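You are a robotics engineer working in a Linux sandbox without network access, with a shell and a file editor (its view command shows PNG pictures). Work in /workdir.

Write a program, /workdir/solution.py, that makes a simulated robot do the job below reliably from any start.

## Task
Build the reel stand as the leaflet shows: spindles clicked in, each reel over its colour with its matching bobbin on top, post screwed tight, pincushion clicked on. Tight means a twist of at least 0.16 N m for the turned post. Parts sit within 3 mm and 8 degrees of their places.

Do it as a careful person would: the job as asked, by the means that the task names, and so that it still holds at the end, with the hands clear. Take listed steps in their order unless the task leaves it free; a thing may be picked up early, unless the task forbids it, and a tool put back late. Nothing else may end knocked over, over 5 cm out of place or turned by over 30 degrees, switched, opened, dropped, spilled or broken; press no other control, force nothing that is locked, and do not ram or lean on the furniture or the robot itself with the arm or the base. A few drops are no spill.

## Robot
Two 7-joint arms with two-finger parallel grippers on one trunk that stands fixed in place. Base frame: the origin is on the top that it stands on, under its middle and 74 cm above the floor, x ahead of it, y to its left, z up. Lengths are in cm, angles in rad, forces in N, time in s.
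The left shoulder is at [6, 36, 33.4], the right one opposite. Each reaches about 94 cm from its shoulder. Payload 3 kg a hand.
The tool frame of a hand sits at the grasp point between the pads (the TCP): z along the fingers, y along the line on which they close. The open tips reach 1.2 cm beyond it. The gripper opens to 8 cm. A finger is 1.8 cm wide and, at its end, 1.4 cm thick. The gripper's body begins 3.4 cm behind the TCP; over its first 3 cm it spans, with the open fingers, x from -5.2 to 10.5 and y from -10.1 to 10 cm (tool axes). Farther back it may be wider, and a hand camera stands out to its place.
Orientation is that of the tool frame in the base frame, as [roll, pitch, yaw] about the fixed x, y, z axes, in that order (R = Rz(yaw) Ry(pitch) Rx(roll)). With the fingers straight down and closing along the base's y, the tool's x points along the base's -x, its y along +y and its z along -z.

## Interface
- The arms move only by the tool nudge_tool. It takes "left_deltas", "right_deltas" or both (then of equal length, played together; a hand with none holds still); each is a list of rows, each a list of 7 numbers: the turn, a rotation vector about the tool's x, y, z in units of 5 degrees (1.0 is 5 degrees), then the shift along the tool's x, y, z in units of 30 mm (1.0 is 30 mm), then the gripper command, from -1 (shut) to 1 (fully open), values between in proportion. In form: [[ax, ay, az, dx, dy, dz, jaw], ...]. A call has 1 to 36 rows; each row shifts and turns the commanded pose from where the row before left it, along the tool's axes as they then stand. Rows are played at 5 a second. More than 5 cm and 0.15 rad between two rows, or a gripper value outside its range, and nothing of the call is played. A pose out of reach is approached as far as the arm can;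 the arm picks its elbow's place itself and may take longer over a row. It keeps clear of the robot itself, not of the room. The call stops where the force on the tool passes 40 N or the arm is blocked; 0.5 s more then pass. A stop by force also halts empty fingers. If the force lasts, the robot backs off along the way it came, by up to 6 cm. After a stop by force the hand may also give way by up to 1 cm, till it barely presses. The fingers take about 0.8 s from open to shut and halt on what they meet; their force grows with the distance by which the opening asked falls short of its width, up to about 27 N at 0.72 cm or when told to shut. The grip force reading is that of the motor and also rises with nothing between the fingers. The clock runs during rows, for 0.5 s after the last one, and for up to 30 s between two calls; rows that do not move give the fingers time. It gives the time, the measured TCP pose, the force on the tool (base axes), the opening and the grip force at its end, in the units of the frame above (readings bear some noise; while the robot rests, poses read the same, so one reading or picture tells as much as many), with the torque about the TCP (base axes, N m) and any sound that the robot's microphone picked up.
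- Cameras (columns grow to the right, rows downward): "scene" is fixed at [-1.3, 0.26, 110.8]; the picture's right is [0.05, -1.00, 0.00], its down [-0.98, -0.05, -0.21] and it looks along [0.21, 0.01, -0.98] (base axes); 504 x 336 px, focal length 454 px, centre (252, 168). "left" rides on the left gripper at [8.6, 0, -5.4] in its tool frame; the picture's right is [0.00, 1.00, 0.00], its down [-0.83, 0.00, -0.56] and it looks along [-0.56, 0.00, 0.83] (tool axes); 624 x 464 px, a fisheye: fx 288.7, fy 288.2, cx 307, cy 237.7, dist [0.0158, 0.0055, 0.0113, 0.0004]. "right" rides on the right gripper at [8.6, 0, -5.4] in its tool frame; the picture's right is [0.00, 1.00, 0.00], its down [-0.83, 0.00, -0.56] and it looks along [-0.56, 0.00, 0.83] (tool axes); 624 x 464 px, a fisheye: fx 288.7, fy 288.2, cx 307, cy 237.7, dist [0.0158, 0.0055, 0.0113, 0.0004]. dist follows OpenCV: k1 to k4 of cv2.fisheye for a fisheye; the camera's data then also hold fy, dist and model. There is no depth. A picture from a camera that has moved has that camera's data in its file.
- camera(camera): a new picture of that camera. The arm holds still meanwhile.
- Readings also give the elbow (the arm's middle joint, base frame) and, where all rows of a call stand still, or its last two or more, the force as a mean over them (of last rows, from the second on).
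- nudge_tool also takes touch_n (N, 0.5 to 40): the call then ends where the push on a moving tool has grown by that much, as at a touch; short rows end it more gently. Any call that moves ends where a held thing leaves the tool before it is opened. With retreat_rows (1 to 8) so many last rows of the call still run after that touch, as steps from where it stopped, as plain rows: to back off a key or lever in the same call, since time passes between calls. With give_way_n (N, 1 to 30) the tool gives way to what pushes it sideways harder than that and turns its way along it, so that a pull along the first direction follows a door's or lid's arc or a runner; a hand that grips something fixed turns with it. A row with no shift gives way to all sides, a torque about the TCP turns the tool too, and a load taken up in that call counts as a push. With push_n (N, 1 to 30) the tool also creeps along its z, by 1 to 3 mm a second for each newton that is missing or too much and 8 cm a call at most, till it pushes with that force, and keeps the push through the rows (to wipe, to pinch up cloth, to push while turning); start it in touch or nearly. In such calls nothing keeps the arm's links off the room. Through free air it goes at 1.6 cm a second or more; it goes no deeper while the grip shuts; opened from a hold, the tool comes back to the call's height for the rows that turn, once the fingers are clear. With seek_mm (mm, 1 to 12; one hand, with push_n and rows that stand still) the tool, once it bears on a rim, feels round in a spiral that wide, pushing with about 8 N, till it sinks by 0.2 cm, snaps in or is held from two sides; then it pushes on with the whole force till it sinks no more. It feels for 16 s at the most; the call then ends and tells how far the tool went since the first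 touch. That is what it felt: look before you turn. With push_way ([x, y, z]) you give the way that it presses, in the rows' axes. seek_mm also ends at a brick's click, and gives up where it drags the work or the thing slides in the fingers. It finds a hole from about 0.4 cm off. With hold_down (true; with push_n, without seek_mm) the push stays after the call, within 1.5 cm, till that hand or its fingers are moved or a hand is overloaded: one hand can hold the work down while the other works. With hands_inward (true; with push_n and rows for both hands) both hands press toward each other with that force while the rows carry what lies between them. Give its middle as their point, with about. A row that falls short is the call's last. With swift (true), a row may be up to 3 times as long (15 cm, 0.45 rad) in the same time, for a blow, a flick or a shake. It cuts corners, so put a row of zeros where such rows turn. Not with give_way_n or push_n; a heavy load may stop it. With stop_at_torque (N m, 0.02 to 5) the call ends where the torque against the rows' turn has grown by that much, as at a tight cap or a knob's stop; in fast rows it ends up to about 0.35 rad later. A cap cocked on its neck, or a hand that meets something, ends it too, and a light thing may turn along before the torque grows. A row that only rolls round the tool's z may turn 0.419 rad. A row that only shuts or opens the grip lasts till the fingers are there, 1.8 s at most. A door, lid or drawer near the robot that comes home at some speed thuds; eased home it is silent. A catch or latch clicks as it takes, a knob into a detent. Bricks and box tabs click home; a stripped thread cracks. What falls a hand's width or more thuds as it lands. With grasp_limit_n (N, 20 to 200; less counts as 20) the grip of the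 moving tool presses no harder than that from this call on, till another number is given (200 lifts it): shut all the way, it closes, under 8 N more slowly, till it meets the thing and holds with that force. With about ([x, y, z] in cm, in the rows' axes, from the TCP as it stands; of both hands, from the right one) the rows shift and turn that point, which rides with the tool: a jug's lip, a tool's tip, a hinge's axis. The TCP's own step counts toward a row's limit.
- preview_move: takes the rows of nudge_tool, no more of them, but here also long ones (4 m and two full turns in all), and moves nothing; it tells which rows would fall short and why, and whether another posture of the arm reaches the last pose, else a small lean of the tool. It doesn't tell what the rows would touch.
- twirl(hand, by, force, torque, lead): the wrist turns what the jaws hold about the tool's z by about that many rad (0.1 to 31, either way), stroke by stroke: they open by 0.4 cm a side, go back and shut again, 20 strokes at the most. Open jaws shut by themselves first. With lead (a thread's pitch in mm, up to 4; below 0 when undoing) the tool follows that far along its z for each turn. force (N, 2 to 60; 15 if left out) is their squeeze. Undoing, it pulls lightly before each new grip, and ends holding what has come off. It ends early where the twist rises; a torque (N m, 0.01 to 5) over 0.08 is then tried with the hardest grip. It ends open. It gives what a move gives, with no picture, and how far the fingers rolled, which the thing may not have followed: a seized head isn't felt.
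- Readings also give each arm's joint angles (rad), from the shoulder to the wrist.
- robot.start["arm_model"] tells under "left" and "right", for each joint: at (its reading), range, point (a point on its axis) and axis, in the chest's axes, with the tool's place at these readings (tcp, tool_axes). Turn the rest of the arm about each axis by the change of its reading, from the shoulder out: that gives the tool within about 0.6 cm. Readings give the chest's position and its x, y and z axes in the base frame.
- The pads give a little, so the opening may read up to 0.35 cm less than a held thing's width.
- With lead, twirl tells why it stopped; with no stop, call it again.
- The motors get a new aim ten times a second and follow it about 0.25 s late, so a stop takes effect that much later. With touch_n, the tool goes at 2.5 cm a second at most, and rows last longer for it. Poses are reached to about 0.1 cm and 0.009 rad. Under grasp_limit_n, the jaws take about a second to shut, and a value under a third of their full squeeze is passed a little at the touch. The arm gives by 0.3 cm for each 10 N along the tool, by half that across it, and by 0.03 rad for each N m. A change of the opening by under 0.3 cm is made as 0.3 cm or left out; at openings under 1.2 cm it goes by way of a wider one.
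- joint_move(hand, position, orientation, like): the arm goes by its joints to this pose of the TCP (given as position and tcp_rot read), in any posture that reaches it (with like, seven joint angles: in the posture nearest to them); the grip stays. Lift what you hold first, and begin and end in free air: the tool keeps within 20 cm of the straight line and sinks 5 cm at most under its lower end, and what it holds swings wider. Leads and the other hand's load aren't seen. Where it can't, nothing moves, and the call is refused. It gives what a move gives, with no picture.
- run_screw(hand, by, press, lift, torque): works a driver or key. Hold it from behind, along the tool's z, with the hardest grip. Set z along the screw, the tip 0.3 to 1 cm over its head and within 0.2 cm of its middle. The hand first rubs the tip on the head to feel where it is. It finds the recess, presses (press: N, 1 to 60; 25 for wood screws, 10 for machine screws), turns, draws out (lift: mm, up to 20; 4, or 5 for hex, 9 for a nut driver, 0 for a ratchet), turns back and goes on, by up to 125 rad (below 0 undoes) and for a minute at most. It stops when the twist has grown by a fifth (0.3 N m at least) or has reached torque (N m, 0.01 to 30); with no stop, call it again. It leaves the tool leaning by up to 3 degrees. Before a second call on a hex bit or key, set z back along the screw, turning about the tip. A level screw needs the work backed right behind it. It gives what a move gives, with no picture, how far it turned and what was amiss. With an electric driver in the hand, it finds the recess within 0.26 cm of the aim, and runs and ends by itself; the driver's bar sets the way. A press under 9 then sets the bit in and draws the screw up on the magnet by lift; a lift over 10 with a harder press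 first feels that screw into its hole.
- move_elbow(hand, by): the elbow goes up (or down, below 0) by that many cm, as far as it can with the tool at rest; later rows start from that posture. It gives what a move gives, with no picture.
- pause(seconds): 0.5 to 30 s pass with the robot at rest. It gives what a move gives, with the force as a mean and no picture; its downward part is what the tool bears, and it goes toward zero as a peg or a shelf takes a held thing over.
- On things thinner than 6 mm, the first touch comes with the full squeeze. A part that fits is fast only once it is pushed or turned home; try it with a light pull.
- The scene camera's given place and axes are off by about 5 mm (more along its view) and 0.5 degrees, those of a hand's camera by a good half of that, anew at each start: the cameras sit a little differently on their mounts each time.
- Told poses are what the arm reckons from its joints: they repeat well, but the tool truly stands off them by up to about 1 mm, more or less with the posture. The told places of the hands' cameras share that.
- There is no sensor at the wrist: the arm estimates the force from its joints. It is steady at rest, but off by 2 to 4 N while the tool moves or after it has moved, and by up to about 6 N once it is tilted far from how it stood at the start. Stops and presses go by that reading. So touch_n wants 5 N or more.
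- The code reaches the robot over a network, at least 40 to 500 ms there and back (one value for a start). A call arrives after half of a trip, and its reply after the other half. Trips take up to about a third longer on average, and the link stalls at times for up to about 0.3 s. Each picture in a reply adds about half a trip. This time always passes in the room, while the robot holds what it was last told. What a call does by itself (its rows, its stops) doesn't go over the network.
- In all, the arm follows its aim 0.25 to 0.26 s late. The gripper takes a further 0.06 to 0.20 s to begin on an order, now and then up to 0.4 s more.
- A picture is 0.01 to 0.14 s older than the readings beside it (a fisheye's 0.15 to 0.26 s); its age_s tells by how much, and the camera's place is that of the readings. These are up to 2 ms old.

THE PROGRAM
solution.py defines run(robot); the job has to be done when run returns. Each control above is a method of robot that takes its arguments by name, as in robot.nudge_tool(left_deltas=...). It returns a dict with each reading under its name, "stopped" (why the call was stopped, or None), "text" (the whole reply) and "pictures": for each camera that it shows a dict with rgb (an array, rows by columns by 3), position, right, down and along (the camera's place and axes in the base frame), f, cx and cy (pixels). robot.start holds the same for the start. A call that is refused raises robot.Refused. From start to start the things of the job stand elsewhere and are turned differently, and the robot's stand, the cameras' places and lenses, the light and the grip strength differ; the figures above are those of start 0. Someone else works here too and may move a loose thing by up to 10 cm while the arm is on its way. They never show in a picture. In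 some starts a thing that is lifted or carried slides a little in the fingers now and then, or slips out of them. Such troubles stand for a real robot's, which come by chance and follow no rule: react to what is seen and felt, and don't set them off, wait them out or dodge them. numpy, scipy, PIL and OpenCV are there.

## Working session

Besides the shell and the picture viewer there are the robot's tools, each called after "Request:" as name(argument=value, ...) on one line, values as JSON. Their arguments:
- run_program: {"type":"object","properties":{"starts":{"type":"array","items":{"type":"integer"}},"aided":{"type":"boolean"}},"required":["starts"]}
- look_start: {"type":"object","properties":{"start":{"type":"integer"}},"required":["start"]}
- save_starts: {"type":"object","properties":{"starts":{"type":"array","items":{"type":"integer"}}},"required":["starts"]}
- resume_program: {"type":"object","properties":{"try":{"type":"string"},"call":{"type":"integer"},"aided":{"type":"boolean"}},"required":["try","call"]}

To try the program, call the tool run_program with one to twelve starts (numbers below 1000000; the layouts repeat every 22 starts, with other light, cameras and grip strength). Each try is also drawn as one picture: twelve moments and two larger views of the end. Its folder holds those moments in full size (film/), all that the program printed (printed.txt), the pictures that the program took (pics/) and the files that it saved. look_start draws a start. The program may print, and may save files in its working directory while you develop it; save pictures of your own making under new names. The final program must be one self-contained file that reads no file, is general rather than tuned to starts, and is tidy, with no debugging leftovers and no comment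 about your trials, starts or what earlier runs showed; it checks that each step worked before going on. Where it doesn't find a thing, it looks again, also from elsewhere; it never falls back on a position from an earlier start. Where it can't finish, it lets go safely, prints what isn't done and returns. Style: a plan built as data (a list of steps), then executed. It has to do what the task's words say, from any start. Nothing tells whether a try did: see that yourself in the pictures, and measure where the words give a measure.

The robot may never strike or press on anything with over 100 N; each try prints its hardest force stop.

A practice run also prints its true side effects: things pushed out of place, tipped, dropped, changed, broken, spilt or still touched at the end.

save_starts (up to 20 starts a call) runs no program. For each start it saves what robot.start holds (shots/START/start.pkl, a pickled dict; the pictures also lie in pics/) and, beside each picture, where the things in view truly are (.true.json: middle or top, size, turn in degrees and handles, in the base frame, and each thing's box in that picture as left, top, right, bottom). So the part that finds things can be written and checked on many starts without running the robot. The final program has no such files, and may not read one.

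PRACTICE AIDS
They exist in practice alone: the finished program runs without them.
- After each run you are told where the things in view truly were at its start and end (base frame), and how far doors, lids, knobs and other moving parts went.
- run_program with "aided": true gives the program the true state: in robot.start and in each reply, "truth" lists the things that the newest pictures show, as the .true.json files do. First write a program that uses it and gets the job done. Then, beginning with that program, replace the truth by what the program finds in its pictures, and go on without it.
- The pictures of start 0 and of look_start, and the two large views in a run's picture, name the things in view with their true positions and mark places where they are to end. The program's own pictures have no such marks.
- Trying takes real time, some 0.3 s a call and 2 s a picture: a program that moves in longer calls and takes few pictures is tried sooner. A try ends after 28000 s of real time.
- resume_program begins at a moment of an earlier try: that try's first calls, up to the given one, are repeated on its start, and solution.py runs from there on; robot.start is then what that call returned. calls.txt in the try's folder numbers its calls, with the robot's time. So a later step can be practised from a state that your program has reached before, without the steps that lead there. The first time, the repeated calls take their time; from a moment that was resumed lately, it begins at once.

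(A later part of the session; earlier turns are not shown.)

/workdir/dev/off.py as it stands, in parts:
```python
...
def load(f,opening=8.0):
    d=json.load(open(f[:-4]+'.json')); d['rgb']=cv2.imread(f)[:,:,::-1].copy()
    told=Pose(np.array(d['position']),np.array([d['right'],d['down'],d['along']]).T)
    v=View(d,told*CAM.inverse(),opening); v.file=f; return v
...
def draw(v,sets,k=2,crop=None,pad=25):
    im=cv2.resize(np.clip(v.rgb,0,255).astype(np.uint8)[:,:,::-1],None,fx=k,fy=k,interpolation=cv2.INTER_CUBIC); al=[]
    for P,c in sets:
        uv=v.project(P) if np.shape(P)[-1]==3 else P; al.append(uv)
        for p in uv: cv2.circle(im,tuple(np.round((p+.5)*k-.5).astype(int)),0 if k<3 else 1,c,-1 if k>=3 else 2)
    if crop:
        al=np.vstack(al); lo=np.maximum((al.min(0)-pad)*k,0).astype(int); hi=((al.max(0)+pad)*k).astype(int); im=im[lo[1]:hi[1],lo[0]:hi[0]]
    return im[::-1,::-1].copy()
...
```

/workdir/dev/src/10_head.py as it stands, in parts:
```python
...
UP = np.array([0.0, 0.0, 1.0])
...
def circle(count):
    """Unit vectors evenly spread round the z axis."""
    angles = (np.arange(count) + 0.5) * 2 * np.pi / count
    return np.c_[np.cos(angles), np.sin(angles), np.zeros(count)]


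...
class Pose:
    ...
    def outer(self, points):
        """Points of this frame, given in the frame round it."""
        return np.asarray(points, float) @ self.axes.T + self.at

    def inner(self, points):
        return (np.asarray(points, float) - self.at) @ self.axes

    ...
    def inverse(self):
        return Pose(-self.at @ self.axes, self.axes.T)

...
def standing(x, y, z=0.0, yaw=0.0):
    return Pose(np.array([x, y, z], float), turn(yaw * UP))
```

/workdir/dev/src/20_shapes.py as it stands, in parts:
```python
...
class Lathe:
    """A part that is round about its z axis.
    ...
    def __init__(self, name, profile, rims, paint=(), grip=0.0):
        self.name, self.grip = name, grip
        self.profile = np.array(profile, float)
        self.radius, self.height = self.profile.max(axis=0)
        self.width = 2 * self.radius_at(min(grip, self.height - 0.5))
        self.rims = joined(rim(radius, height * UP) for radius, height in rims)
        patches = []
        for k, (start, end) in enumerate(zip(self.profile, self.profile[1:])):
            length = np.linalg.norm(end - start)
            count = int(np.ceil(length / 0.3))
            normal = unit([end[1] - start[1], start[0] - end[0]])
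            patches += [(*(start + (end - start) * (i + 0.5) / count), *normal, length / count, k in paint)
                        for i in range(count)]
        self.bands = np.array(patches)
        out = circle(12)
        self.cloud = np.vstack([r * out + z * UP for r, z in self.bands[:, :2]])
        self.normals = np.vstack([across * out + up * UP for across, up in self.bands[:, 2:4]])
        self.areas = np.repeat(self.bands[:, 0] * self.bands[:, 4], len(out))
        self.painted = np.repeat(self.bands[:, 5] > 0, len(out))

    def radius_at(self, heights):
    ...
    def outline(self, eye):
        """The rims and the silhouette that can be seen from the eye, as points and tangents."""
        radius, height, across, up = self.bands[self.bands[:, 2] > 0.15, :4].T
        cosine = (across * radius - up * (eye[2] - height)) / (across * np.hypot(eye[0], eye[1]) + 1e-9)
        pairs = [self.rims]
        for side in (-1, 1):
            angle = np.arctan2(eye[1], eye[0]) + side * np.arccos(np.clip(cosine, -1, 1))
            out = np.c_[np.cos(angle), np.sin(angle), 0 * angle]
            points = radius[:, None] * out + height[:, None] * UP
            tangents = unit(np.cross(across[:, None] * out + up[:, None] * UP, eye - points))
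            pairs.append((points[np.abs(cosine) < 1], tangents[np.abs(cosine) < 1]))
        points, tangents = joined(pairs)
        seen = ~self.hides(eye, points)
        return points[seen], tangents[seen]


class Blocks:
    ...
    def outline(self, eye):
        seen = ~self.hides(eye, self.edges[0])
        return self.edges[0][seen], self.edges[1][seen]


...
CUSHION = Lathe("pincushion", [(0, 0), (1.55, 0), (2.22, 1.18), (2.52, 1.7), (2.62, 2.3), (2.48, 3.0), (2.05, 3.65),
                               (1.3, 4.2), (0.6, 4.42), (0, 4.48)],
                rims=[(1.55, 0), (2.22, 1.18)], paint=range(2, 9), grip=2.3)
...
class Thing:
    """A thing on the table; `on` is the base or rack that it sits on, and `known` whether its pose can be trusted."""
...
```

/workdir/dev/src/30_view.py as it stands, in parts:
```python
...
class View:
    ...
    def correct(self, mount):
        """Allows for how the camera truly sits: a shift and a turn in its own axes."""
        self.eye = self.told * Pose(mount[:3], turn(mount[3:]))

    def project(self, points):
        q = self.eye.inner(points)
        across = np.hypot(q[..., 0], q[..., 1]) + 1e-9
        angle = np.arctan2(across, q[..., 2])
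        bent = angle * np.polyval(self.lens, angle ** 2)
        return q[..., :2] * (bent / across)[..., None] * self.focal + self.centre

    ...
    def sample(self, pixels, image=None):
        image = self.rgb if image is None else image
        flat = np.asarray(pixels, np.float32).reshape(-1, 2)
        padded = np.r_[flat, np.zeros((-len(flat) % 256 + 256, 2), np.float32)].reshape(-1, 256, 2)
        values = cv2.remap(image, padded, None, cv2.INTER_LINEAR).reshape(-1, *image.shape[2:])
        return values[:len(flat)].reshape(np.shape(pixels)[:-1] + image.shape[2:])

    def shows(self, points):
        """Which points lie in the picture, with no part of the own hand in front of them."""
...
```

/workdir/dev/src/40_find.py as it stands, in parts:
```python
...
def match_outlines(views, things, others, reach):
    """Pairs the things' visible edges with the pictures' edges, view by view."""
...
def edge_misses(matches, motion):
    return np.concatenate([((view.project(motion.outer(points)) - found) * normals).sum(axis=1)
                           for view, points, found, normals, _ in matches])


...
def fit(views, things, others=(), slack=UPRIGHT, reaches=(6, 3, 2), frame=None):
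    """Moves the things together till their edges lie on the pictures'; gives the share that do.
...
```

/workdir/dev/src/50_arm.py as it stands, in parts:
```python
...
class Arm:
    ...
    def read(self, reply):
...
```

```bash
cd /workdir; cat runs/025_start0/printed.txt; awk '/^take post/,0' runs/025_start0/log.txt | grep -v 'w 3.9\|w 3.8\|w 4.0' | cut -c1-220; echo; grep -v '^   \[' runs/025_start0/log.txt | head -12 | cut -c1-200
```

```text
take post right (0, 0, 0) 1.83 room 5.73 strain 0.55
find post 1 2.0 [40.21 24.22 -0.  ] [-0.02 -0.   -0.  ] 0.71
   [659.9] r [40.23 24.23  8.95] err [ 0.02  0.01 -0.07] f [ 1.3 -1.8 -0.4] tz 0.19 w 4.51   
   [662.2] r [40.27 24.21  4.67] err [ 0.06 -0.01  0.07] f [-0.5  0.4  0.6] tz 0.25 w 4.51 {'touch_n': 8}  
   [663.4] r [40.27 24.21  4.67] err [0. 0. 0.] f [-0.4  0.7  0.6] tz 0.25 w 2.7   
   [664.7] r [40.21 24.26  7.18] err [-0.06  0.05  0.01] f [ 0.5 -0.2 -0.7] tz -0.01 w 2.7   
   [668.2] r [ 22.49 -10.58  19.06] err [-0.12  0.04 -0.11] f [ 0.9  0.6 -0.2] tz 0.01 w 2.7   
refit base [0.07 0.04 0.05] 0.89
   [673.9] r [ 22.6  -10.71   9.97] err [-0.01 -0.09  0.  ] f [-0.1 -0.4  0. ] tz 0.24 w 2.67 {'touch_n': 12}  
refit base [-0.02 -0.04 -0.  ] 0.84
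held [-0.043  0.03   4.669] [-0.011  0.003 -0.013] [-0.009 -0.015 -1.   ] 0.91
   [676.6] r [ 22.64 -10.68   8.8 ] err [ 0.04  0.01 -0.01] f [-0.2 -0.1 -0.6] tz 0.11 w 2.67 {'touch_n': 8}  
   [678.6] r [ 22.58 -10.64   8.07] err [-0.02  0.05  0.06] f [ 0.6 -0.6 -0.1] tz 0.11 w 2.67 {'touch_n': 7}  
   [679.5] r [ 22.57 -10.75   7.5 ] err [-0.03 -0.06 -0.06] f [ 1.1  1.4 -4.6] tz 0.18 w 2.67 {'touch_n': 7}  
engaged at [-0.03 -0.06  0.04] (0, 0)
refit base [ 0.   -0.07 -0.03] 0.87
DONE post set on the stud [ 0.    0.01 -0.02] 0.81
refit base [ 0.    0.   -0.02] 0.86
refit base [-0.03  0.03  0.02] 0.86
stroke right 1.724886671804853 -0.1251133281521307
   [693.8] r [ 22.64 -10.61   7.96] err [-0.01 -0.01 -0.01] f [ 0.8 -0.3  2.5] tz 0.09 w 2.67   
   [702.3] r [ 22.57 -10.66   7.96] err [-0.04 -0.03  0.04] f [-0.6 -2.2 -0.5] tz -0.03 w 2.65 {'stop_at_torque': 0.22}  
   [708.4] r [ 22.54 -10.69   7.95] err [-0.03 -0.02 -0.01] f [-1.  -1.6  1.1] tz 0.07 w 2.7   
   [715.8] r [ 22.56 -10.68   7.91] err [-0.05 -0.05 -0.01] f [-0.8  0.   1.1] tz 0.02 w 2.7 {'stop_at_torque': 0.22}  
   [721.3] r [ 22.56 -10.65   7.94] err [0.01 0.01 0.  ] f [ 0.1 -1.8  0.8] tz 0.1 w 2.65   
   [729.1] r [ 22.59 -10.68   7.91] err [-0.02 -0.05 -0.01] f [0.8 0.6 0.8] tz 0.12 w 2.65 {'stop_at_torque': 0.22}  
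   [734.4] r [ 22.58 -10.66   7.93] err [-0.01  0.01  0.  ] f [ 0.8 -2.   0.2] tz 0.01 w 2.67   
   [738.4] r [ 22.58 -10.67   7.92] err [-0.03 -0.04 -0.  ] f [1.  0.2 0.2] tz 0.21 w 2.67 {'stop_at_torque': 0.22} stopped in row 11 (right hand): the torque grew by the amount asked; the commanded pose is 
   [741.9] r [ 22.58 -10.66   7.88] err [-0.02  0.   -0.01] f [-0.7  0.   0.9] tz 0.16 w 2.67   
   [749.3] r [ 22.57 -10.69   7.87] err [-0.04 -0.06 -0.05] f [-0.1 -1.9  0.7] tz 0.11 w 2.67 {'stop_at_torque': 0.27}  
   [754.6] r [ 22.57 -10.66   7.89] err [-0.02 -0.01 -0.01] f [-1.4  0.3 -0.5] tz 0.17 w 2.67   
   [762.0] r [ 22.62 -10.69   7.92] err [ 0.01 -0.06 -0.  ] f [1.2 1.1 0.2] tz 0.0 w 2.67 {'stop_at_torque': 0.22}  
   [767.5] r [ 22.6  -10.68   7.91] err [-0.01 -0.01 -0.01] f [-0.6 -0.5  0.4] tz 0.18 w 2.65   
   [774.8] r [ 22.6  -10.7    7.92] err [-0.01 -0.07 -0.  ] f [ 0.1  2.6 -0.4] tz 0.17 w 2.65 {'stop_at_torque': 0.22}  
   [780.5] r [ 22.62 -10.66   7.9 ] err [-0.02 -0.01 -0.01] f [ 0.5 -0.2  0. ] tz 0.06 w 2.67   
   [790.7] r [ 22.59 -10.7    7.84] err [-0.02 -0.07 -0.08] f [-2.1 -2.9  0.5] tz 0.13 w 2.67 {'stop_at_torque': 0.22}  
   [796.2] r [ 22.56 -10.66   7.93] err [-0.03  0.   -0.01] f [-1.8 -1.1 -0.4] tz -0.04 w 2.62   
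   [799.8] r [ 22.59 -10.67   7.92] err [-0.02 -0.04 -0.  ] f [ 0.  -0.4 -0.1] tz 0.12 w 2.62 {'stop_at_torque': 0.22} stopped in row 9 (right hand): the torque grew by the amount asked; the commanded pose is  
   [802.9] r [ 22.64 -10.7    7.89] err [-0.02 -0.01 -0.02] f [ 0.6 -0.4  0.9] tz 0.12 w 2.67   
   [810.3] r [ 22.62 -10.7    7.88] err [ 0.01 -0.07 -0.04] f [ 0.6 -0.8  0.7] tz 0.08 w 2.65 {'stop_at_torque': 0.27}  
   [815.8] r [ 22.57 -10.67   7.88] err [-0.03 -0.01 -0.01] f [-0.1 -0.8  1.2] tz 0.18 w 2.67   
   [823.1] r [ 22.59 -10.7    7.86] err [-0.02 -0.07 -0.06] f [ 0.6 -1.   0.8] tz 0.06 w 2.65 {'stop_at_torque': 0.22}  
   [828.5] r [ 22.58 -10.69   8.01] err [-0.01 -0.01 -0.01] f [-0.2  0.1 -1.1] tz 0.05 w 2.65   
   [838.8] r [ 22.6  -10.69   8.  ] err [-0.01 -0.06  0.08] f [ 0.7 -1.4  0.9] tz 0.03 w 2.65 {'stop_at_torque': 0.22}  
   [844.8] r [ 22.63 -10.66   7.94] err [ 0.05 -0.01  0.  ] f [ 0.  -0.9  1.6] tz 0.0 w 2.67   
   [855.8] r [ 22.66 -10.68   7.88] err [ 0.05 -0.05 -0.04] f [-1.3 -7.4 10.8] tz 0.14 w 2.67 {'stop_at_torque': 0.22}  
   [861.8] r [ 22.61 -10.65   7.89] err [-0.01  0.    0.  ] f [-0.2 -0.1  2.2] tz 0.06 w 2.62   
   [863.9] r [ 22.62 -10.65   7.88] err [ 0.01 -0.02 -0.04] f [ 0.5 -1.   0. ] tz 0.25 w 2.62 {'stop_at_torque': 0.22} stopped in row 8 (right hand): the torque grew by the amount asked; the commanded pose is  
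   [867.3] r [ 22.62 -10.7    7.96] err [0.   0.01 0.  ] f [1.  0.6 0.1] tz 0.17 w 2.67   
   [874.6] r [ 22.62 -10.7    7.93] err [ 0.01 -0.07  0.01] f [ 1.6 -1.6  1.7] tz 0.12 w 2.67 {'stop_at_torque': 0.27}  
   [880.1] r [ 22.62 -10.69   7.93] err [0.01 0.01 0.  ] f [1.  0.3 1.6] tz 0.12 w 2.65   
   [887.9] r [ 22.61 -10.7    7.88] err [-0.   -0.07 -0.04] f [ 2.2 -1.3  1. ] tz -0.16 w 2.62 {'stop_at_torque': 0.22} stopped in row 34 (right hand): the torque grew by the amount asked; the commanded pose is 
   [893.2] r [ 22.56 -10.59   7.9 ] err [0.01 0.01 0.  ] f [ 1.1 -0.7  0.9] tz 0.09 w 2.67   
   [894.2] r [ 22.56 -10.55   7.9 ] err [-0.05  0.08 -0.02] f [-0.1  1.1  1.4] tz -0.17 w 2.67 {'stop_at_torque': 0.27} stopped in row 2 (right hand): the torque grew by the amount asked; the commanded pose is  
refit base [0.04 0.05 0.04] 0.82
DONE post screwed tight [-0.01 -0.01 -0.06] 0.89
   [901.5] r [48.53 17.4  22.74] err [-0.02 -0.01  0.04] f [ 1.  -1.6 -1. ] tz 0.14 w 6.97   
find red pincushion 1 2.0 [48.44 17.59 -0.  ] [-0.1   0.19 -0.  ] 0.74
   [909.6] r [48.6  17.37  7.  ] err [ 0.05 -0.04 -0.07] f [ 0.8 -2.   1.1] tz 0.14 w 6.97 {'touch_n': 12}  
take red pincushion right (0, 0, 0) 2.75 room 1.73 strain 0.51
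find red pincushion 1 2.0 [48.48 17.44  0.  ] [ 0.03 -0.15  0.  ] 0.75
   [911.6] r [48.49 17.47  6.49] err [0.01 0.03 0.08] f [1.2 0.2 0.9] tz 0.18 w 6.97   
   [913.8] r [48.44 17.45  2.26] err [-0.04  0.01 -0.04] f [ 1.2 -2.2  0.5] tz 0.18 w 6.97 {'touch_n': 8}  
   [915.5] r [48.43 17.45  2.25] err [-0.01  0.   -0.01] f [ 0.7 -0.4  2. ] tz 0.17 w 5.13   
   [916.9] r [48.53 17.41  4.77] err [ 0.1  -0.04  0.02] f [ 0.3 -0.3 -0.9] tz -0.06 w 5.13   
   [920.3] r [ 22.45 -10.45  16.69] err [-0.17  0.08 -0.06] f [1.6 0.3 0.4] tz 0.06 w 5.13   
refit base [-0.02  0.02 -0.05] 0.83
   [923.6] r [ 22.59 -10.52  13.28] err [-0.03  0.01  0.07] f [ 0.5 -2.3  1.2] tz 0.13 w 5.13 {'touch_n': 12}  
refit base [-0.01 -0.01  0.03] 0.83
held [0.056 0.008 2.25 ] [ 0.183 -0.044 -0.232] [-0.035 -0.001 -0.999] 0.77
   [926.3] r [ 22.7  -10.46  11.78] err [ 0.14 -0.03  0.01] f [1.5 0.  0.6] tz 0.19 w 5.13 {'touch_n': 8}  
   [927.4] r [ 22.58 -10.47  11.67] err [ 0.02 -0.04  0.7 ] f [ 0.9  0.1 -0.8] tz 0.19 w 5.13 {'touch_n': 7} stopped in row 3 (right hand): the force on the tool changed by as much as was asked; the  
engaged at [ 0.02 -0.04  1.2 ] (0, 0)
   [928.3] r [ 22.64 -10.47  12.8 ] err [0.06 0.   0.03] f [-0.9 -0.3  0.4] tz -0.03 w 5.13   
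refit base [-0.01 -0.    0.01] 0.84
held [ 0.239 -0.035  2.018] [ 0.008  0.024 -0.016] [-0.043  0.002 -0.999] 0.8
   [930.8] r [ 22.58 -10.38  11.77] err [-0.01  0.05  0.01] f [ 1.2 -0.5  0.4] tz 0.16 w 5.13 {'touch_n': 8}  
   [931.9] r [ 22.6  -10.38  11.64] err [0.01 0.05 0.68] f [ 0.6 -0.3  0.4] tz 0.21 w 5.13 {'touch_n': 7} stopped in row 3 (right hand): the force on the tool changed by as much as was asked; the  
engaged at [0.01 0.05 1.18] (0, 0)
   [932.9] r [ 22.59 -10.38  12.83] err [-0.01  0.    0.07] f [ 1.2 -0.5 -1.1] tz -0.08 w 5.13   
refit base [ 0.01  0.02 -0.02] 0.84
held [ 0.247 -0.011  2.002] [-0.021 -0.02   0.02 ] [-0.038  0.005 -0.999] 0.8
   [935.4] r [ 22.61 -10.56  11.69] err [-0.01  0.01 -0.07] f [ 1.5 -0.4 -0.9] tz 0.17 w 5.13 {'touch_n': 8}  
   [936.6] r [ 22.61 -10.57  11.65] err [-0.01  0.    0.69] f [ 2.  -1.6  2.2] tz 0.08 w 5.13 {'touch_n': 7} stopped in row 3 (right hand): the force on the tool changed by as much as was asked; the  
engaged at [-0.01  0.    1.19] (0.15, 0)
   [937.5] r [ 22.59 -10.59  12.8 ] err [-0.02 -0.02  0.04] f [ 1.1 -0.3 -1.5] tz -0.09 w 5.13   
refit base [ 0.01 -0.01  0.01] 0.84
held [ 0.226 -0.031  2.022] [ 0.022 -0.012  0.034] [-0.04   0.007 -0.999] 0.74
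SLID [ 0.027 -0.022  0.035] [-0.042  0.012 -0.999] 0.73
   [940.3] r [ 22.58 -10.27  11.75] err [ 0.04  0.   -0.05] f [ 1.4 -0.4  0. ] tz 0.21 w 5.13 {'touch_n': 8}  
   [941.4] r [ 22.47 -10.23  11.65] err [-0.07  0.04  0.65] f [ 0.  -0.9 -1. ] tz 0.13 w 5.13 {'touch_n': 7} stopped in row 3 (right hand): the force on the tool changed by as much as was asked; the  
engaged at [-0.07  0.04  1.15] (-0.15, 0)
   [942.4] r [ 22.47 -10.3   12.81] err [ 0.   -0.07  0.01] f [ 0.1 -1.8 -1.4] tz -0.08 w 5.13   
refit base [ 0.01 -0.01 -0.01] 0.83
held [ 0.253 -0.052  2.057] [ 0.039 -0.027 -0.022] [-0.051  0.016 -0.999] 0.78
   [944.9] r [ 22.49 -10.43  11.78] err [0.06 0.02 0.01] f [ 1.2 -0.7  0.7] tz 0.12 w 5.13 {'touch_n': 8}  
   [946.1] r [ 22.48 -10.4   11.67] err [0.05 0.05 0.7 ] f [-0.6 -0.8  2. ] tz 0.15 w 5.13 {'touch_n': 7} stopped in row 3 (right hand): the force on the tool changed by as much as was asked; the  
engaged at [0.05 0.05 1.2 ] (0, 0.13)
   [947.1] r [ 22.49 -10.49  12.75] err [ 0.01 -0.09 -0.02] f [ 0.2  0.  -2. ] tz -0.06 w 5.13   
refit base [-0.01  0.01 -0.  ] 0.84
held [ 0.292 -0.079  2.035] [-0.058  0.019 -0.006] [-0.046  0.018 -0.999] 0.76
   [949.6] r [ 22.66 -10.44  11.8 ] err [-0.06 -0.03  0.04] f [ 1.5 -1.4  0.3] tz 0.19 w 5.13 {'touch_n': 8}  
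   [950.8] r [ 22.68 -10.4   11.63] err [-0.04  0.01  0.67] f [ 1.2 -0.1 -0.2] tz 0.17 w 5.13 {'touch_n': 7} stopped in row 3 (right hand): the force on the tool changed by as much as was asked; the  
engaged at [-0.04  0.01  1.17] (0, -0.13)
   [951.8] r [ 22.66 -10.39  12.76] err [-0.02  0.01 -0.  ] f [ 1.9 -0.8 -1.1] tz -0.07 w 5.13   
refit base [-0.01  0.    0.  ] 0.85
held [ 0.234 -0.061  2.028] [ 0.005 -0.019 -0.005] [-0.046  0.02  -0.999] 0.79
   [954.5] r [ 22.68 -10.68  11.86] err [0.05 0.05 0.1 ] f [ 0.7 -1.   0. ] tz 0.18 w 5.13 {'touch_n': 8}  
   [956.5] r [ 22.64 -10.72  10.88] err [ 0.01  0.01 -0.08] f [ 0.4 -1.4  0.3] tz 0.16 w 5.13 {'touch_n': 7}  
   [957.2] r [ 22.64 -10.74  10.85] err [ 0.01 -0.01 -0.01] f [ 1.2  0.3 -0.1] tz 0.14 w 5.13 {'touch_n': 7}  
engaged at [ 0.01 -0.01  0.39] (0.3, 0)
   [958.0] r [ 22.6  -10.69  10.79] err [-0.04  0.05  0.06] f [ 1.6 -1.2  3.4] tz 0.09 w 5.13   
   [958.8] r [ 22.62 -10.67  10.75] err [0.02 0.02 0.08] f [-0.6 -1.5  6.4] tz 0.07 w 5.13   
   [959.5] r [ 22.63 -10.66  10.74] err [0.01 0.01 0.11] f [-0.3 -1.9  7.5] tz 0.09 w 5.13   
   [960.3] r [ 22.62 -10.65  10.72] err [-0.01  0.01  0.1 ] f [ 1.2 -1.2 12.7] tz 0.08 w 5.13   
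   [961.1] r [ 22.61 -10.64  10.68] err [-0.01  0.01  0.08] f [-0.2 -3.8 17.1] tz 0.09 w 5.13   
   [961.8] r [ 22.59 -10.63  10.59] err [-0.02  0.01  0.03] f [-2.2 -1.3 15.5] tz 0.1 w 5.13   heard: snap
   [964.1] r [ 22.58 -10.64  10.59] err [-0.01 -0.01  0.  ] f [ 0.1 -1.1  1.2] tz 0.08 w 6.32   
   [965.6] r [ 22.66 -10.72  15.57] err [ 0.08 -0.08 -0.46] f [ 1.3 -0.2 -0.4] tz 0.0 w 6.32   
refit base [ 0.03 -0.03 -0.01] 0.8
DONE pincushion clicked onto the post [-0.   -0.08 -0.09] 0.78
   [970.7] r [ 39.91 -52.09  42.06] err [-0.09 -0.09  0.06] f [0.5 0.4 0.8] tz 0.14 w 6.32   

find base 4 None [26.47 -1.91 -0.  ] [26.47 -1.91 -0.  ] 0.74
find leaflet 4 None [ 48.22 -10.07   0.  ] [ 48.22 -10.07   0.  ] 0.91
find red pincushion 4 None [48.55 17.41  0.  ] [48.55 17.41  0.  ] 0.76
find post 4 None [40.21 24.17  0.  ] [40.21 24.17  0.  ] 0.82
find post 1 2.0 [40.23 24.22 -0.  ] [ 0.02  0.06 -0.  ] 0.7
take post right (0, 0, 0) 1.83 room 5.73 strain 0.55
find post 1 2.0 [40.21 24.22 -0.  ] [-0.02 -0.   -0.  ] 0.71
refit base [0.07 0.04 0.05] 0.89
refit base [-0.02 -0.04 -0.  ] 0.84
held [-0.043  0.03   4.669] [-0.011  0.003 -0.013] [-0.009 -0.015 -1.   ] 0.91
engaged at [-0.03 -0.06  0.04] (0, 0)
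refit base [ 0.   -0.07 -0.03] 0.87
```

View /workdir/runs/025_start0/film.png

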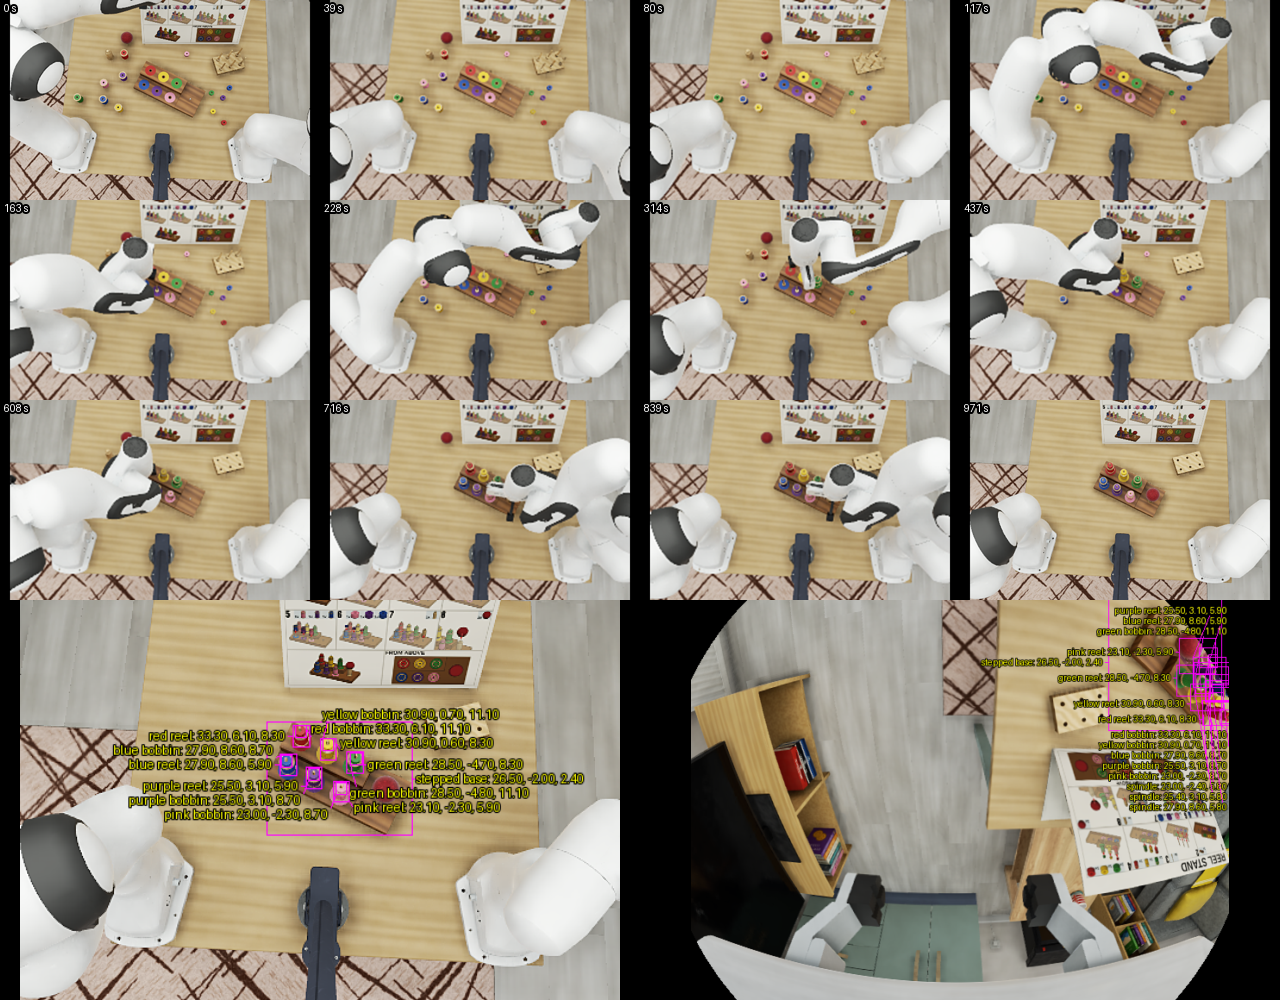

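```bash
cd /workdir && mkdir -p data/r025 && cp -r runs/025_start0/pics runs/025_start0/log.txt data/r025/ && ls data/r025/pics | grep png | tail -22 | tr '\n' ' '; cat > tmp/cu.py <<'EOF'
exec(open('/workdir/dev/off.py').read())
F=sorted(glob.glob('/workdir/data/r025/pics/*right.png'))
m=np.array([0.159,-0.171,0.022,-0.004,-0.002,0.002])
ims=[]
for f,kind in ((F[-10],'table'),(F[-9],'held'),(F[-8],'held'),(F[-1],'on')):
    v=load(f,5.13 if kind=='held' else 6.5); v.correct(m)
    if kind=='held': p=v.tool*Pose(np.array([0.03,0,2.25]),np.diag([1.,-1,-1]))
    elif kind=='table': p=standing(48.48,17.44)
    else: p=standing(22.62,-10.62,8.4)
    P=p.outer(CUSHION.outline(p.inner(v.eye.at))[0])
    ims.append(cv2.resize(draw(v,[(P,(0,255,0))],4,True,20),(640,640)))
cv2.imwrite('tmp/a.png',np.vstack([np.hstack(ims[:2]),np.hstack(ims[2:])]))
EOF
python3 tmp/cu.py
```

```text
554_left.png 560_right.png 565_right.png 569_right.png 572_right.png 580_right.png 584_right.png 591_right.png 595_right.png 598_right.png 674_right.png 678_right.png 681_right.png 689_right.png 692_right.png 697_right.png 702_right.png 708_right.png 713_right.png 718_right.png 723_right.png 736_right.png 
```

View /workdir/tmp/a.png

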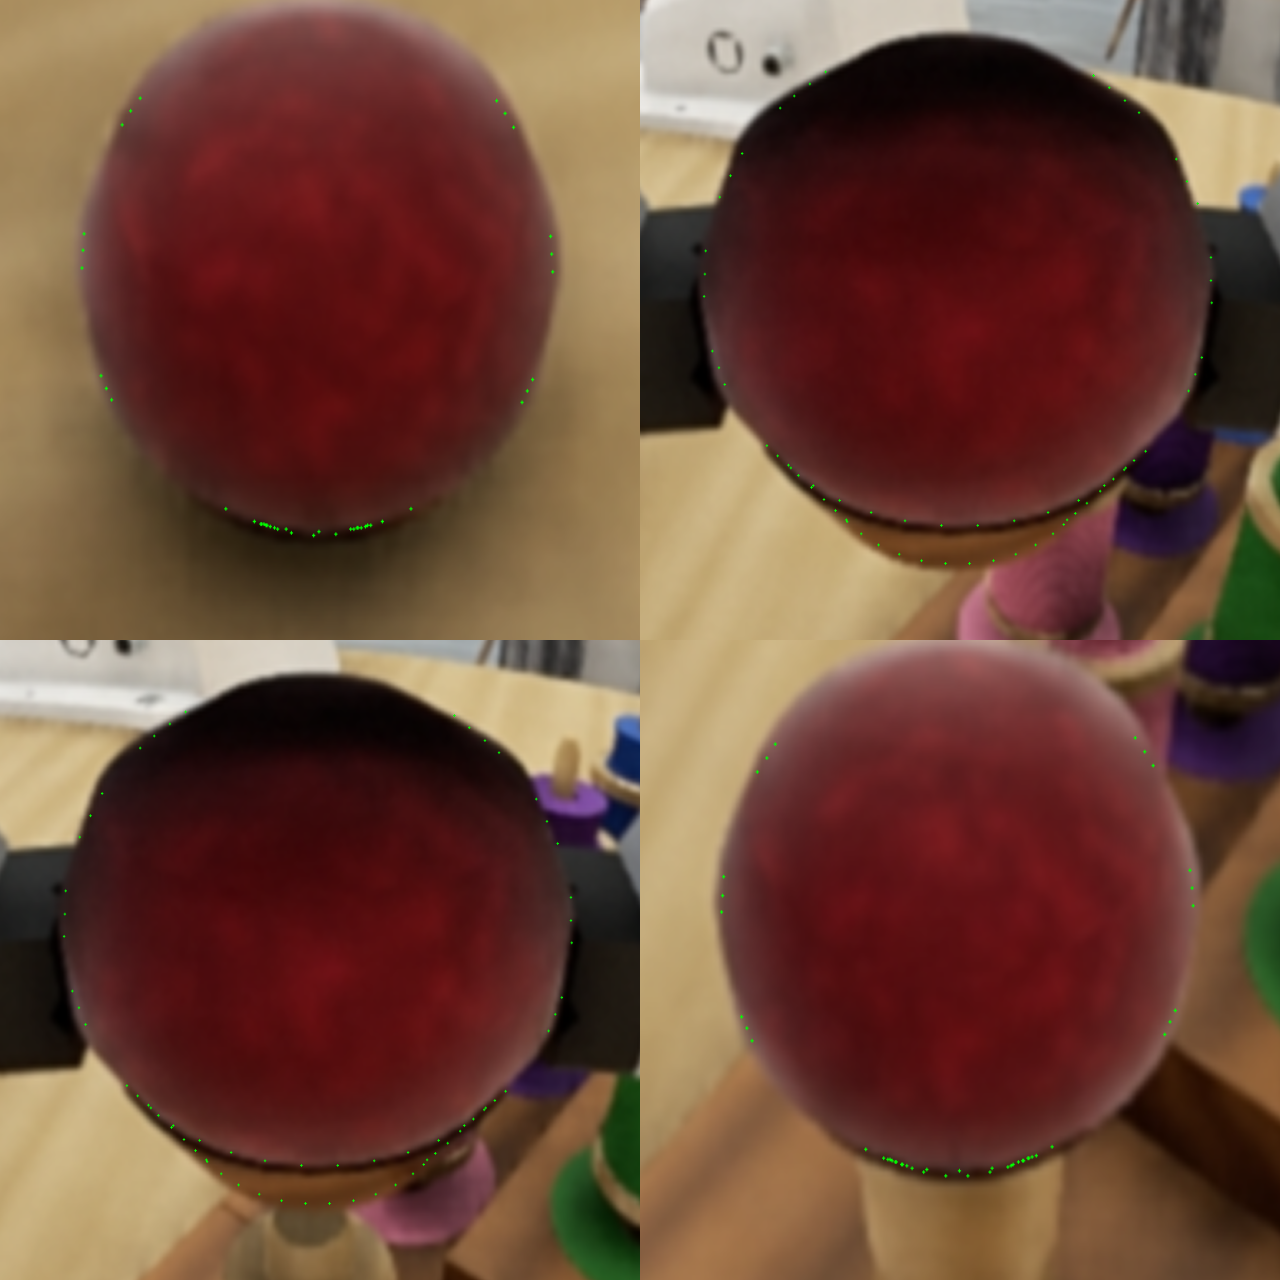

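```bash
cd /workdir && cat > tmp/cu2.py <<'EOF'
exec(open('/workdir/dev/off.py').read())
from scipy.optimize import minimize
F=sorted(glob.glob('/workdir/data/r025/pics/*right.png'))
m=np.array([0.159,-0.171,0.022,-0.004,-0.002,0.002])
def shape(R,zc,H,rc,hc,rf):
    t0=np.arcsin((hc+0.1-zc)/H)
    dome=[(R*np.cos(t),zc+H*np.sin(t)) for t in np.linspace(t0,np.pi/2,20)]
    return Lathe("pincushion",[(0,0),(rf,0),(rc,hc),*dome],rims=[(rf,0),(rc,hc)],paint=range(2,22),grip=2.3)
V=[]
for f,kind in ((F[-11],'table'),(F[-10],'table'),(F[-9],'held'),(F[-8],'held'),(F[-1],'on')):
    v=load(f,5.13 if kind=='held' else 6.5); v.correct(m); V.append((v,kind))
def poses(x):
    return [v.tool*Pose(np.array([-0.02,x[8],2.25]),np.diag([1.,-1,-1])) if k=='held' else standing(x[6],x[7]) if k=='table' else standing(x[9],x[10],8.35) for v,k in V]
def cost(x,reach):
    S=shape(*x[:6]); c=[]
    for (v,k),p in zip(V,poses(x)):
        M=match_outlines([v],[Thing(S,pose=p)],[],reach)
        e=edge_misses(M,Pose(np.zeros(3))); c.append(np.mean(np.minimum(np.abs(e),1.5)))
    return np.mean(c)
x=np.array([2.65,2.35,2.17,2.25,1.18,1.58,48.48,17.44,0,22.62,-10.62])
for reach in (4,3):
    r=minimize(cost,x,args=(reach,),method='Powell',options=dict(maxfev=900,xtol=0.003,direc=0.03*np.eye(11))); x=r.x; print(x,r.fun)
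S=shape(*x[:6]); ims=[]
for (v,k),p in zip(V,poses(x)):
    t=Thing(S,pose=p)
    if k=='held':
        q=fit([v],[t],[],(0.3,0.2,0.3,0.01,0.05,1e-4),frame=v.tool); print((v.tool.inverse()*t.pose).at,(v.tool.inverse()*t.pose).axis,q)
    else: q=fit([v],[t],[]); print(t.pose.at,q)
    ims.append(cv2.resize(draw(v,[(p.outer(S.outline(p.inner(v.eye.at))[0]),(0,255,0))],4,True,15),(500,500)))
cv2.imwrite('tmp/a.png',np.hstack(ims[1:3]+ims[4:]))
EOF
python3 tmp/cu2.py
```

```text
[  2.594   2.302   2.168   2.278   1.18    1.576  48.48   17.479   0.108  22.608 -10.648] 0.7169184128773531
[  2.594   2.302   2.168   2.276   1.18    1.576  48.48   17.479   0.116  22.608 -10.648] 0.6867177253230157
[48.546 17.484 -0.   ] 0.8999999761581421
[48.442 17.5    0.   ] 0.7505941987037659
[0.176 0.033 2.203] [-0.042  0.002 -0.999] 0.7662211060523987
[0.176 0.035 2.202] [-0.044  0.003 -0.999] 0.7318638563156128
[ 22.625 -10.646   8.35 ] 0.7799999713897705
```

View /workdir/tmp/a.png

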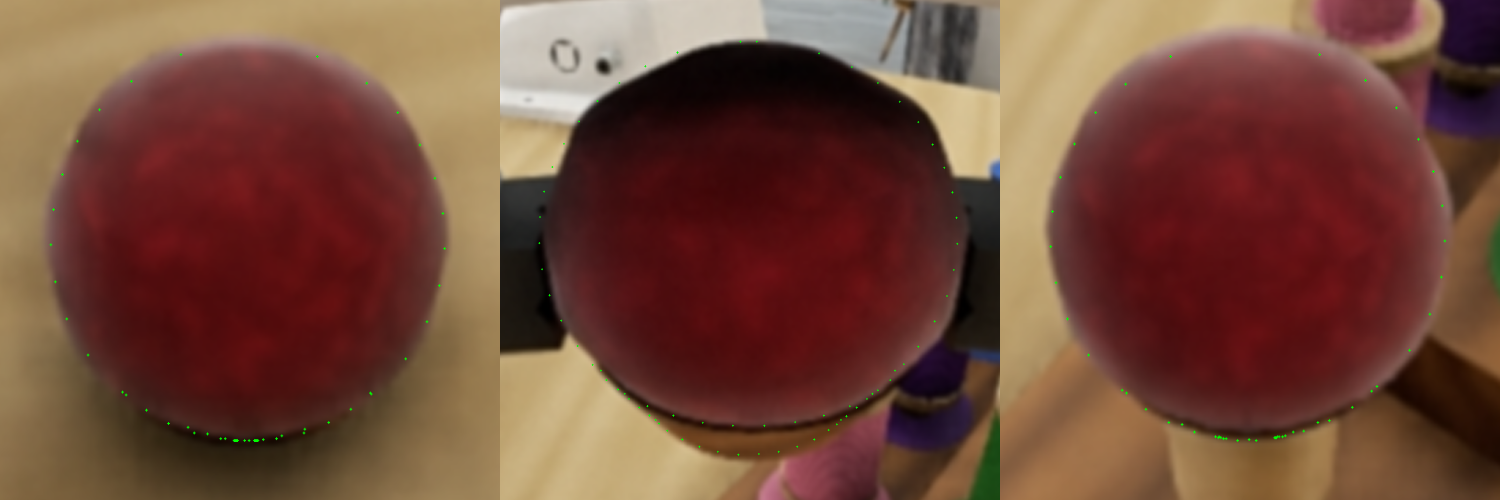

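```bash
cd /workdir && python3 - <<'EOF'
def sub(f,a,b,count=1):
    s=open(f).read(); assert a in s,(f,a); open(f,'w').write(s.replace(a,b,count))
f='dev/src/20_shapes.py'
sub(f,'''        self.bands = np.array(patches)
''','''        self.bands = np.array(patches)
        slants = np.arctan2(-np.diff(self.profile[:, 0]), np.diff(self.profile[:, 1]))
        bends = [(*corner, np.cos(slant), np.sin(slant))
                 for corner, below, above in zip(self.profile[1:], slants, slants[1:]) if above - below < 0.7
                 for slant in np.arange(below + 0.04, above, 0.08)]
        self.flanks = np.array([*self.bands[self.bands[:, 2] > 0.15, :4], *bends])
''')
sub(f,"self.bands[self.bands[:, 2] > 0.15, :4].T\n","self.flanks.T\n")
EOF
cat > tmp/cu2.py <<'EOF'
exec(open('/workdir/dev/off.py').read())
from scipy.optimize import least_squares as LS
F=sorted(glob.glob('/workdir/data/r025/pics/*right.png'))
m=np.array([0.159,-0.171,0.022,-0.004,-0.002,0.002])
V=[]
for f,kind in ((F[-11],'table'),(F[-10],'table'),(F[-9],'held'),(F[-8],'held'),(F[-1],'on')):
    v=load(f,5.13 if kind=='held' else 6.5); v.correct(m); V.append((v,kind))
def poses(x):
    return [v.tool*Pose(np.array([-0.02,x[2],2.25]),np.diag([1.,-1,-1])) if k=='held' else standing(x[0],x[1]) if k=='table' else standing(x[3],x[4],x[5]) for v,k in V]
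x0=np.r_[48.48,17.44,0,22.62,-10.62,8.38,CUSHION.profile[1:].ravel()]
def prof(x):
    P=x[6:].reshape(-1,2).copy(); P[0,1]=0; P[-1,0]=0; return P
C=circle(90); D=circle(120)[:,:2]
def support(v,p,x):
    pts=np.vstack([r*C+z*UP for r,z in prof(x)]); uv=v.project(p.outer(pts)); s=uv@D.T
    return s.max(0),uv[s.argmax(0)],pts[s.argmax(0)]
obs=[]
for (v,k),p in zip(V,poses(x0)):
    s,uv,pts=support(v,p,x0); st=np.arange(-3,5,0.25)
    strip=v.sample(uv[:,None]+st[:,None]*D[:,None]); g=np.linalg.norm(strip[:,2:]-strip[:,:-2],axis=-1)
    ok=v.shows(p.outer(pts))&(g.max(1)>8)
    if k=='table': ok&=pts[:,2]>1.5
    obs.append((ok,s+st[1:-1][g.argmax(1)]))
def res(x):
    return np.concatenate([(support(v,p,x)[0]-o)[ok] for (v,k),p,(ok,o) in zip(V,poses(x),obs)]+[(x-x0)/0.12])
r=LS(res,x0,loss='soft_l1',f_scale=0.3); x=r.x; print(x[:6]); print(prof(x).round(2).tolist(), np.median(np.abs(r.fun)))
P=prof(x).round(2)
S=Lathe('pincushion',[(0,0),*P],rims=[tuple(P[0]),tuple(P[1])],paint=range(2,9),grip=2.3); ims=[]
for (v,k),p in zip(V,poses(x)):
    t=Thing(S,pose=p)
    if k=='held':
        q=fit([v],[t],[],(0.3,0.2,0.3,0.01,0.05,1e-4),frame=v.tool); print((v.tool.inverse()*t.pose).at,(v.tool.inverse()*t.pose).axis,q)
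    else: q=fit([v],[t],[]); print(t.pose.at,q)
    ims.append(cv2.resize(draw(v,[(p.outer(S.outline(p.inner(v.eye.at))[0]),(0,255,0))],4,True,15),(500,500)))
cv2.imwrite('tmp/a.png',np.hstack(ims[1:3]+ims[4:]))
EOF
python3 tmp/cu2.py
```

```text
[ 48.505  17.46    0.026  22.643 -10.658   8.489]
[[1.66, 0.0], [2.22, 1.18], [2.54, 1.67], [2.6, 2.3], [2.54, 2.83], [2.18, 3.58], [1.21, 4.19], [0.65, 4.43], [0.0, 4.48]] 0.5316444354610894
[48.415 17.552 -0.   ] 0.7142857313156128
[48.478 17.463  0.   ] 0.8088235259056091
[-0.018  0.031  2.219] [ 0.026  0.001 -1.   ] 0.7997037172317505
[-0.015  0.03   2.218] [ 0.025  0.    -1.   ] 0.8391943573951721
[ 22.641 -10.663   8.489] 0.6505239009857178
```

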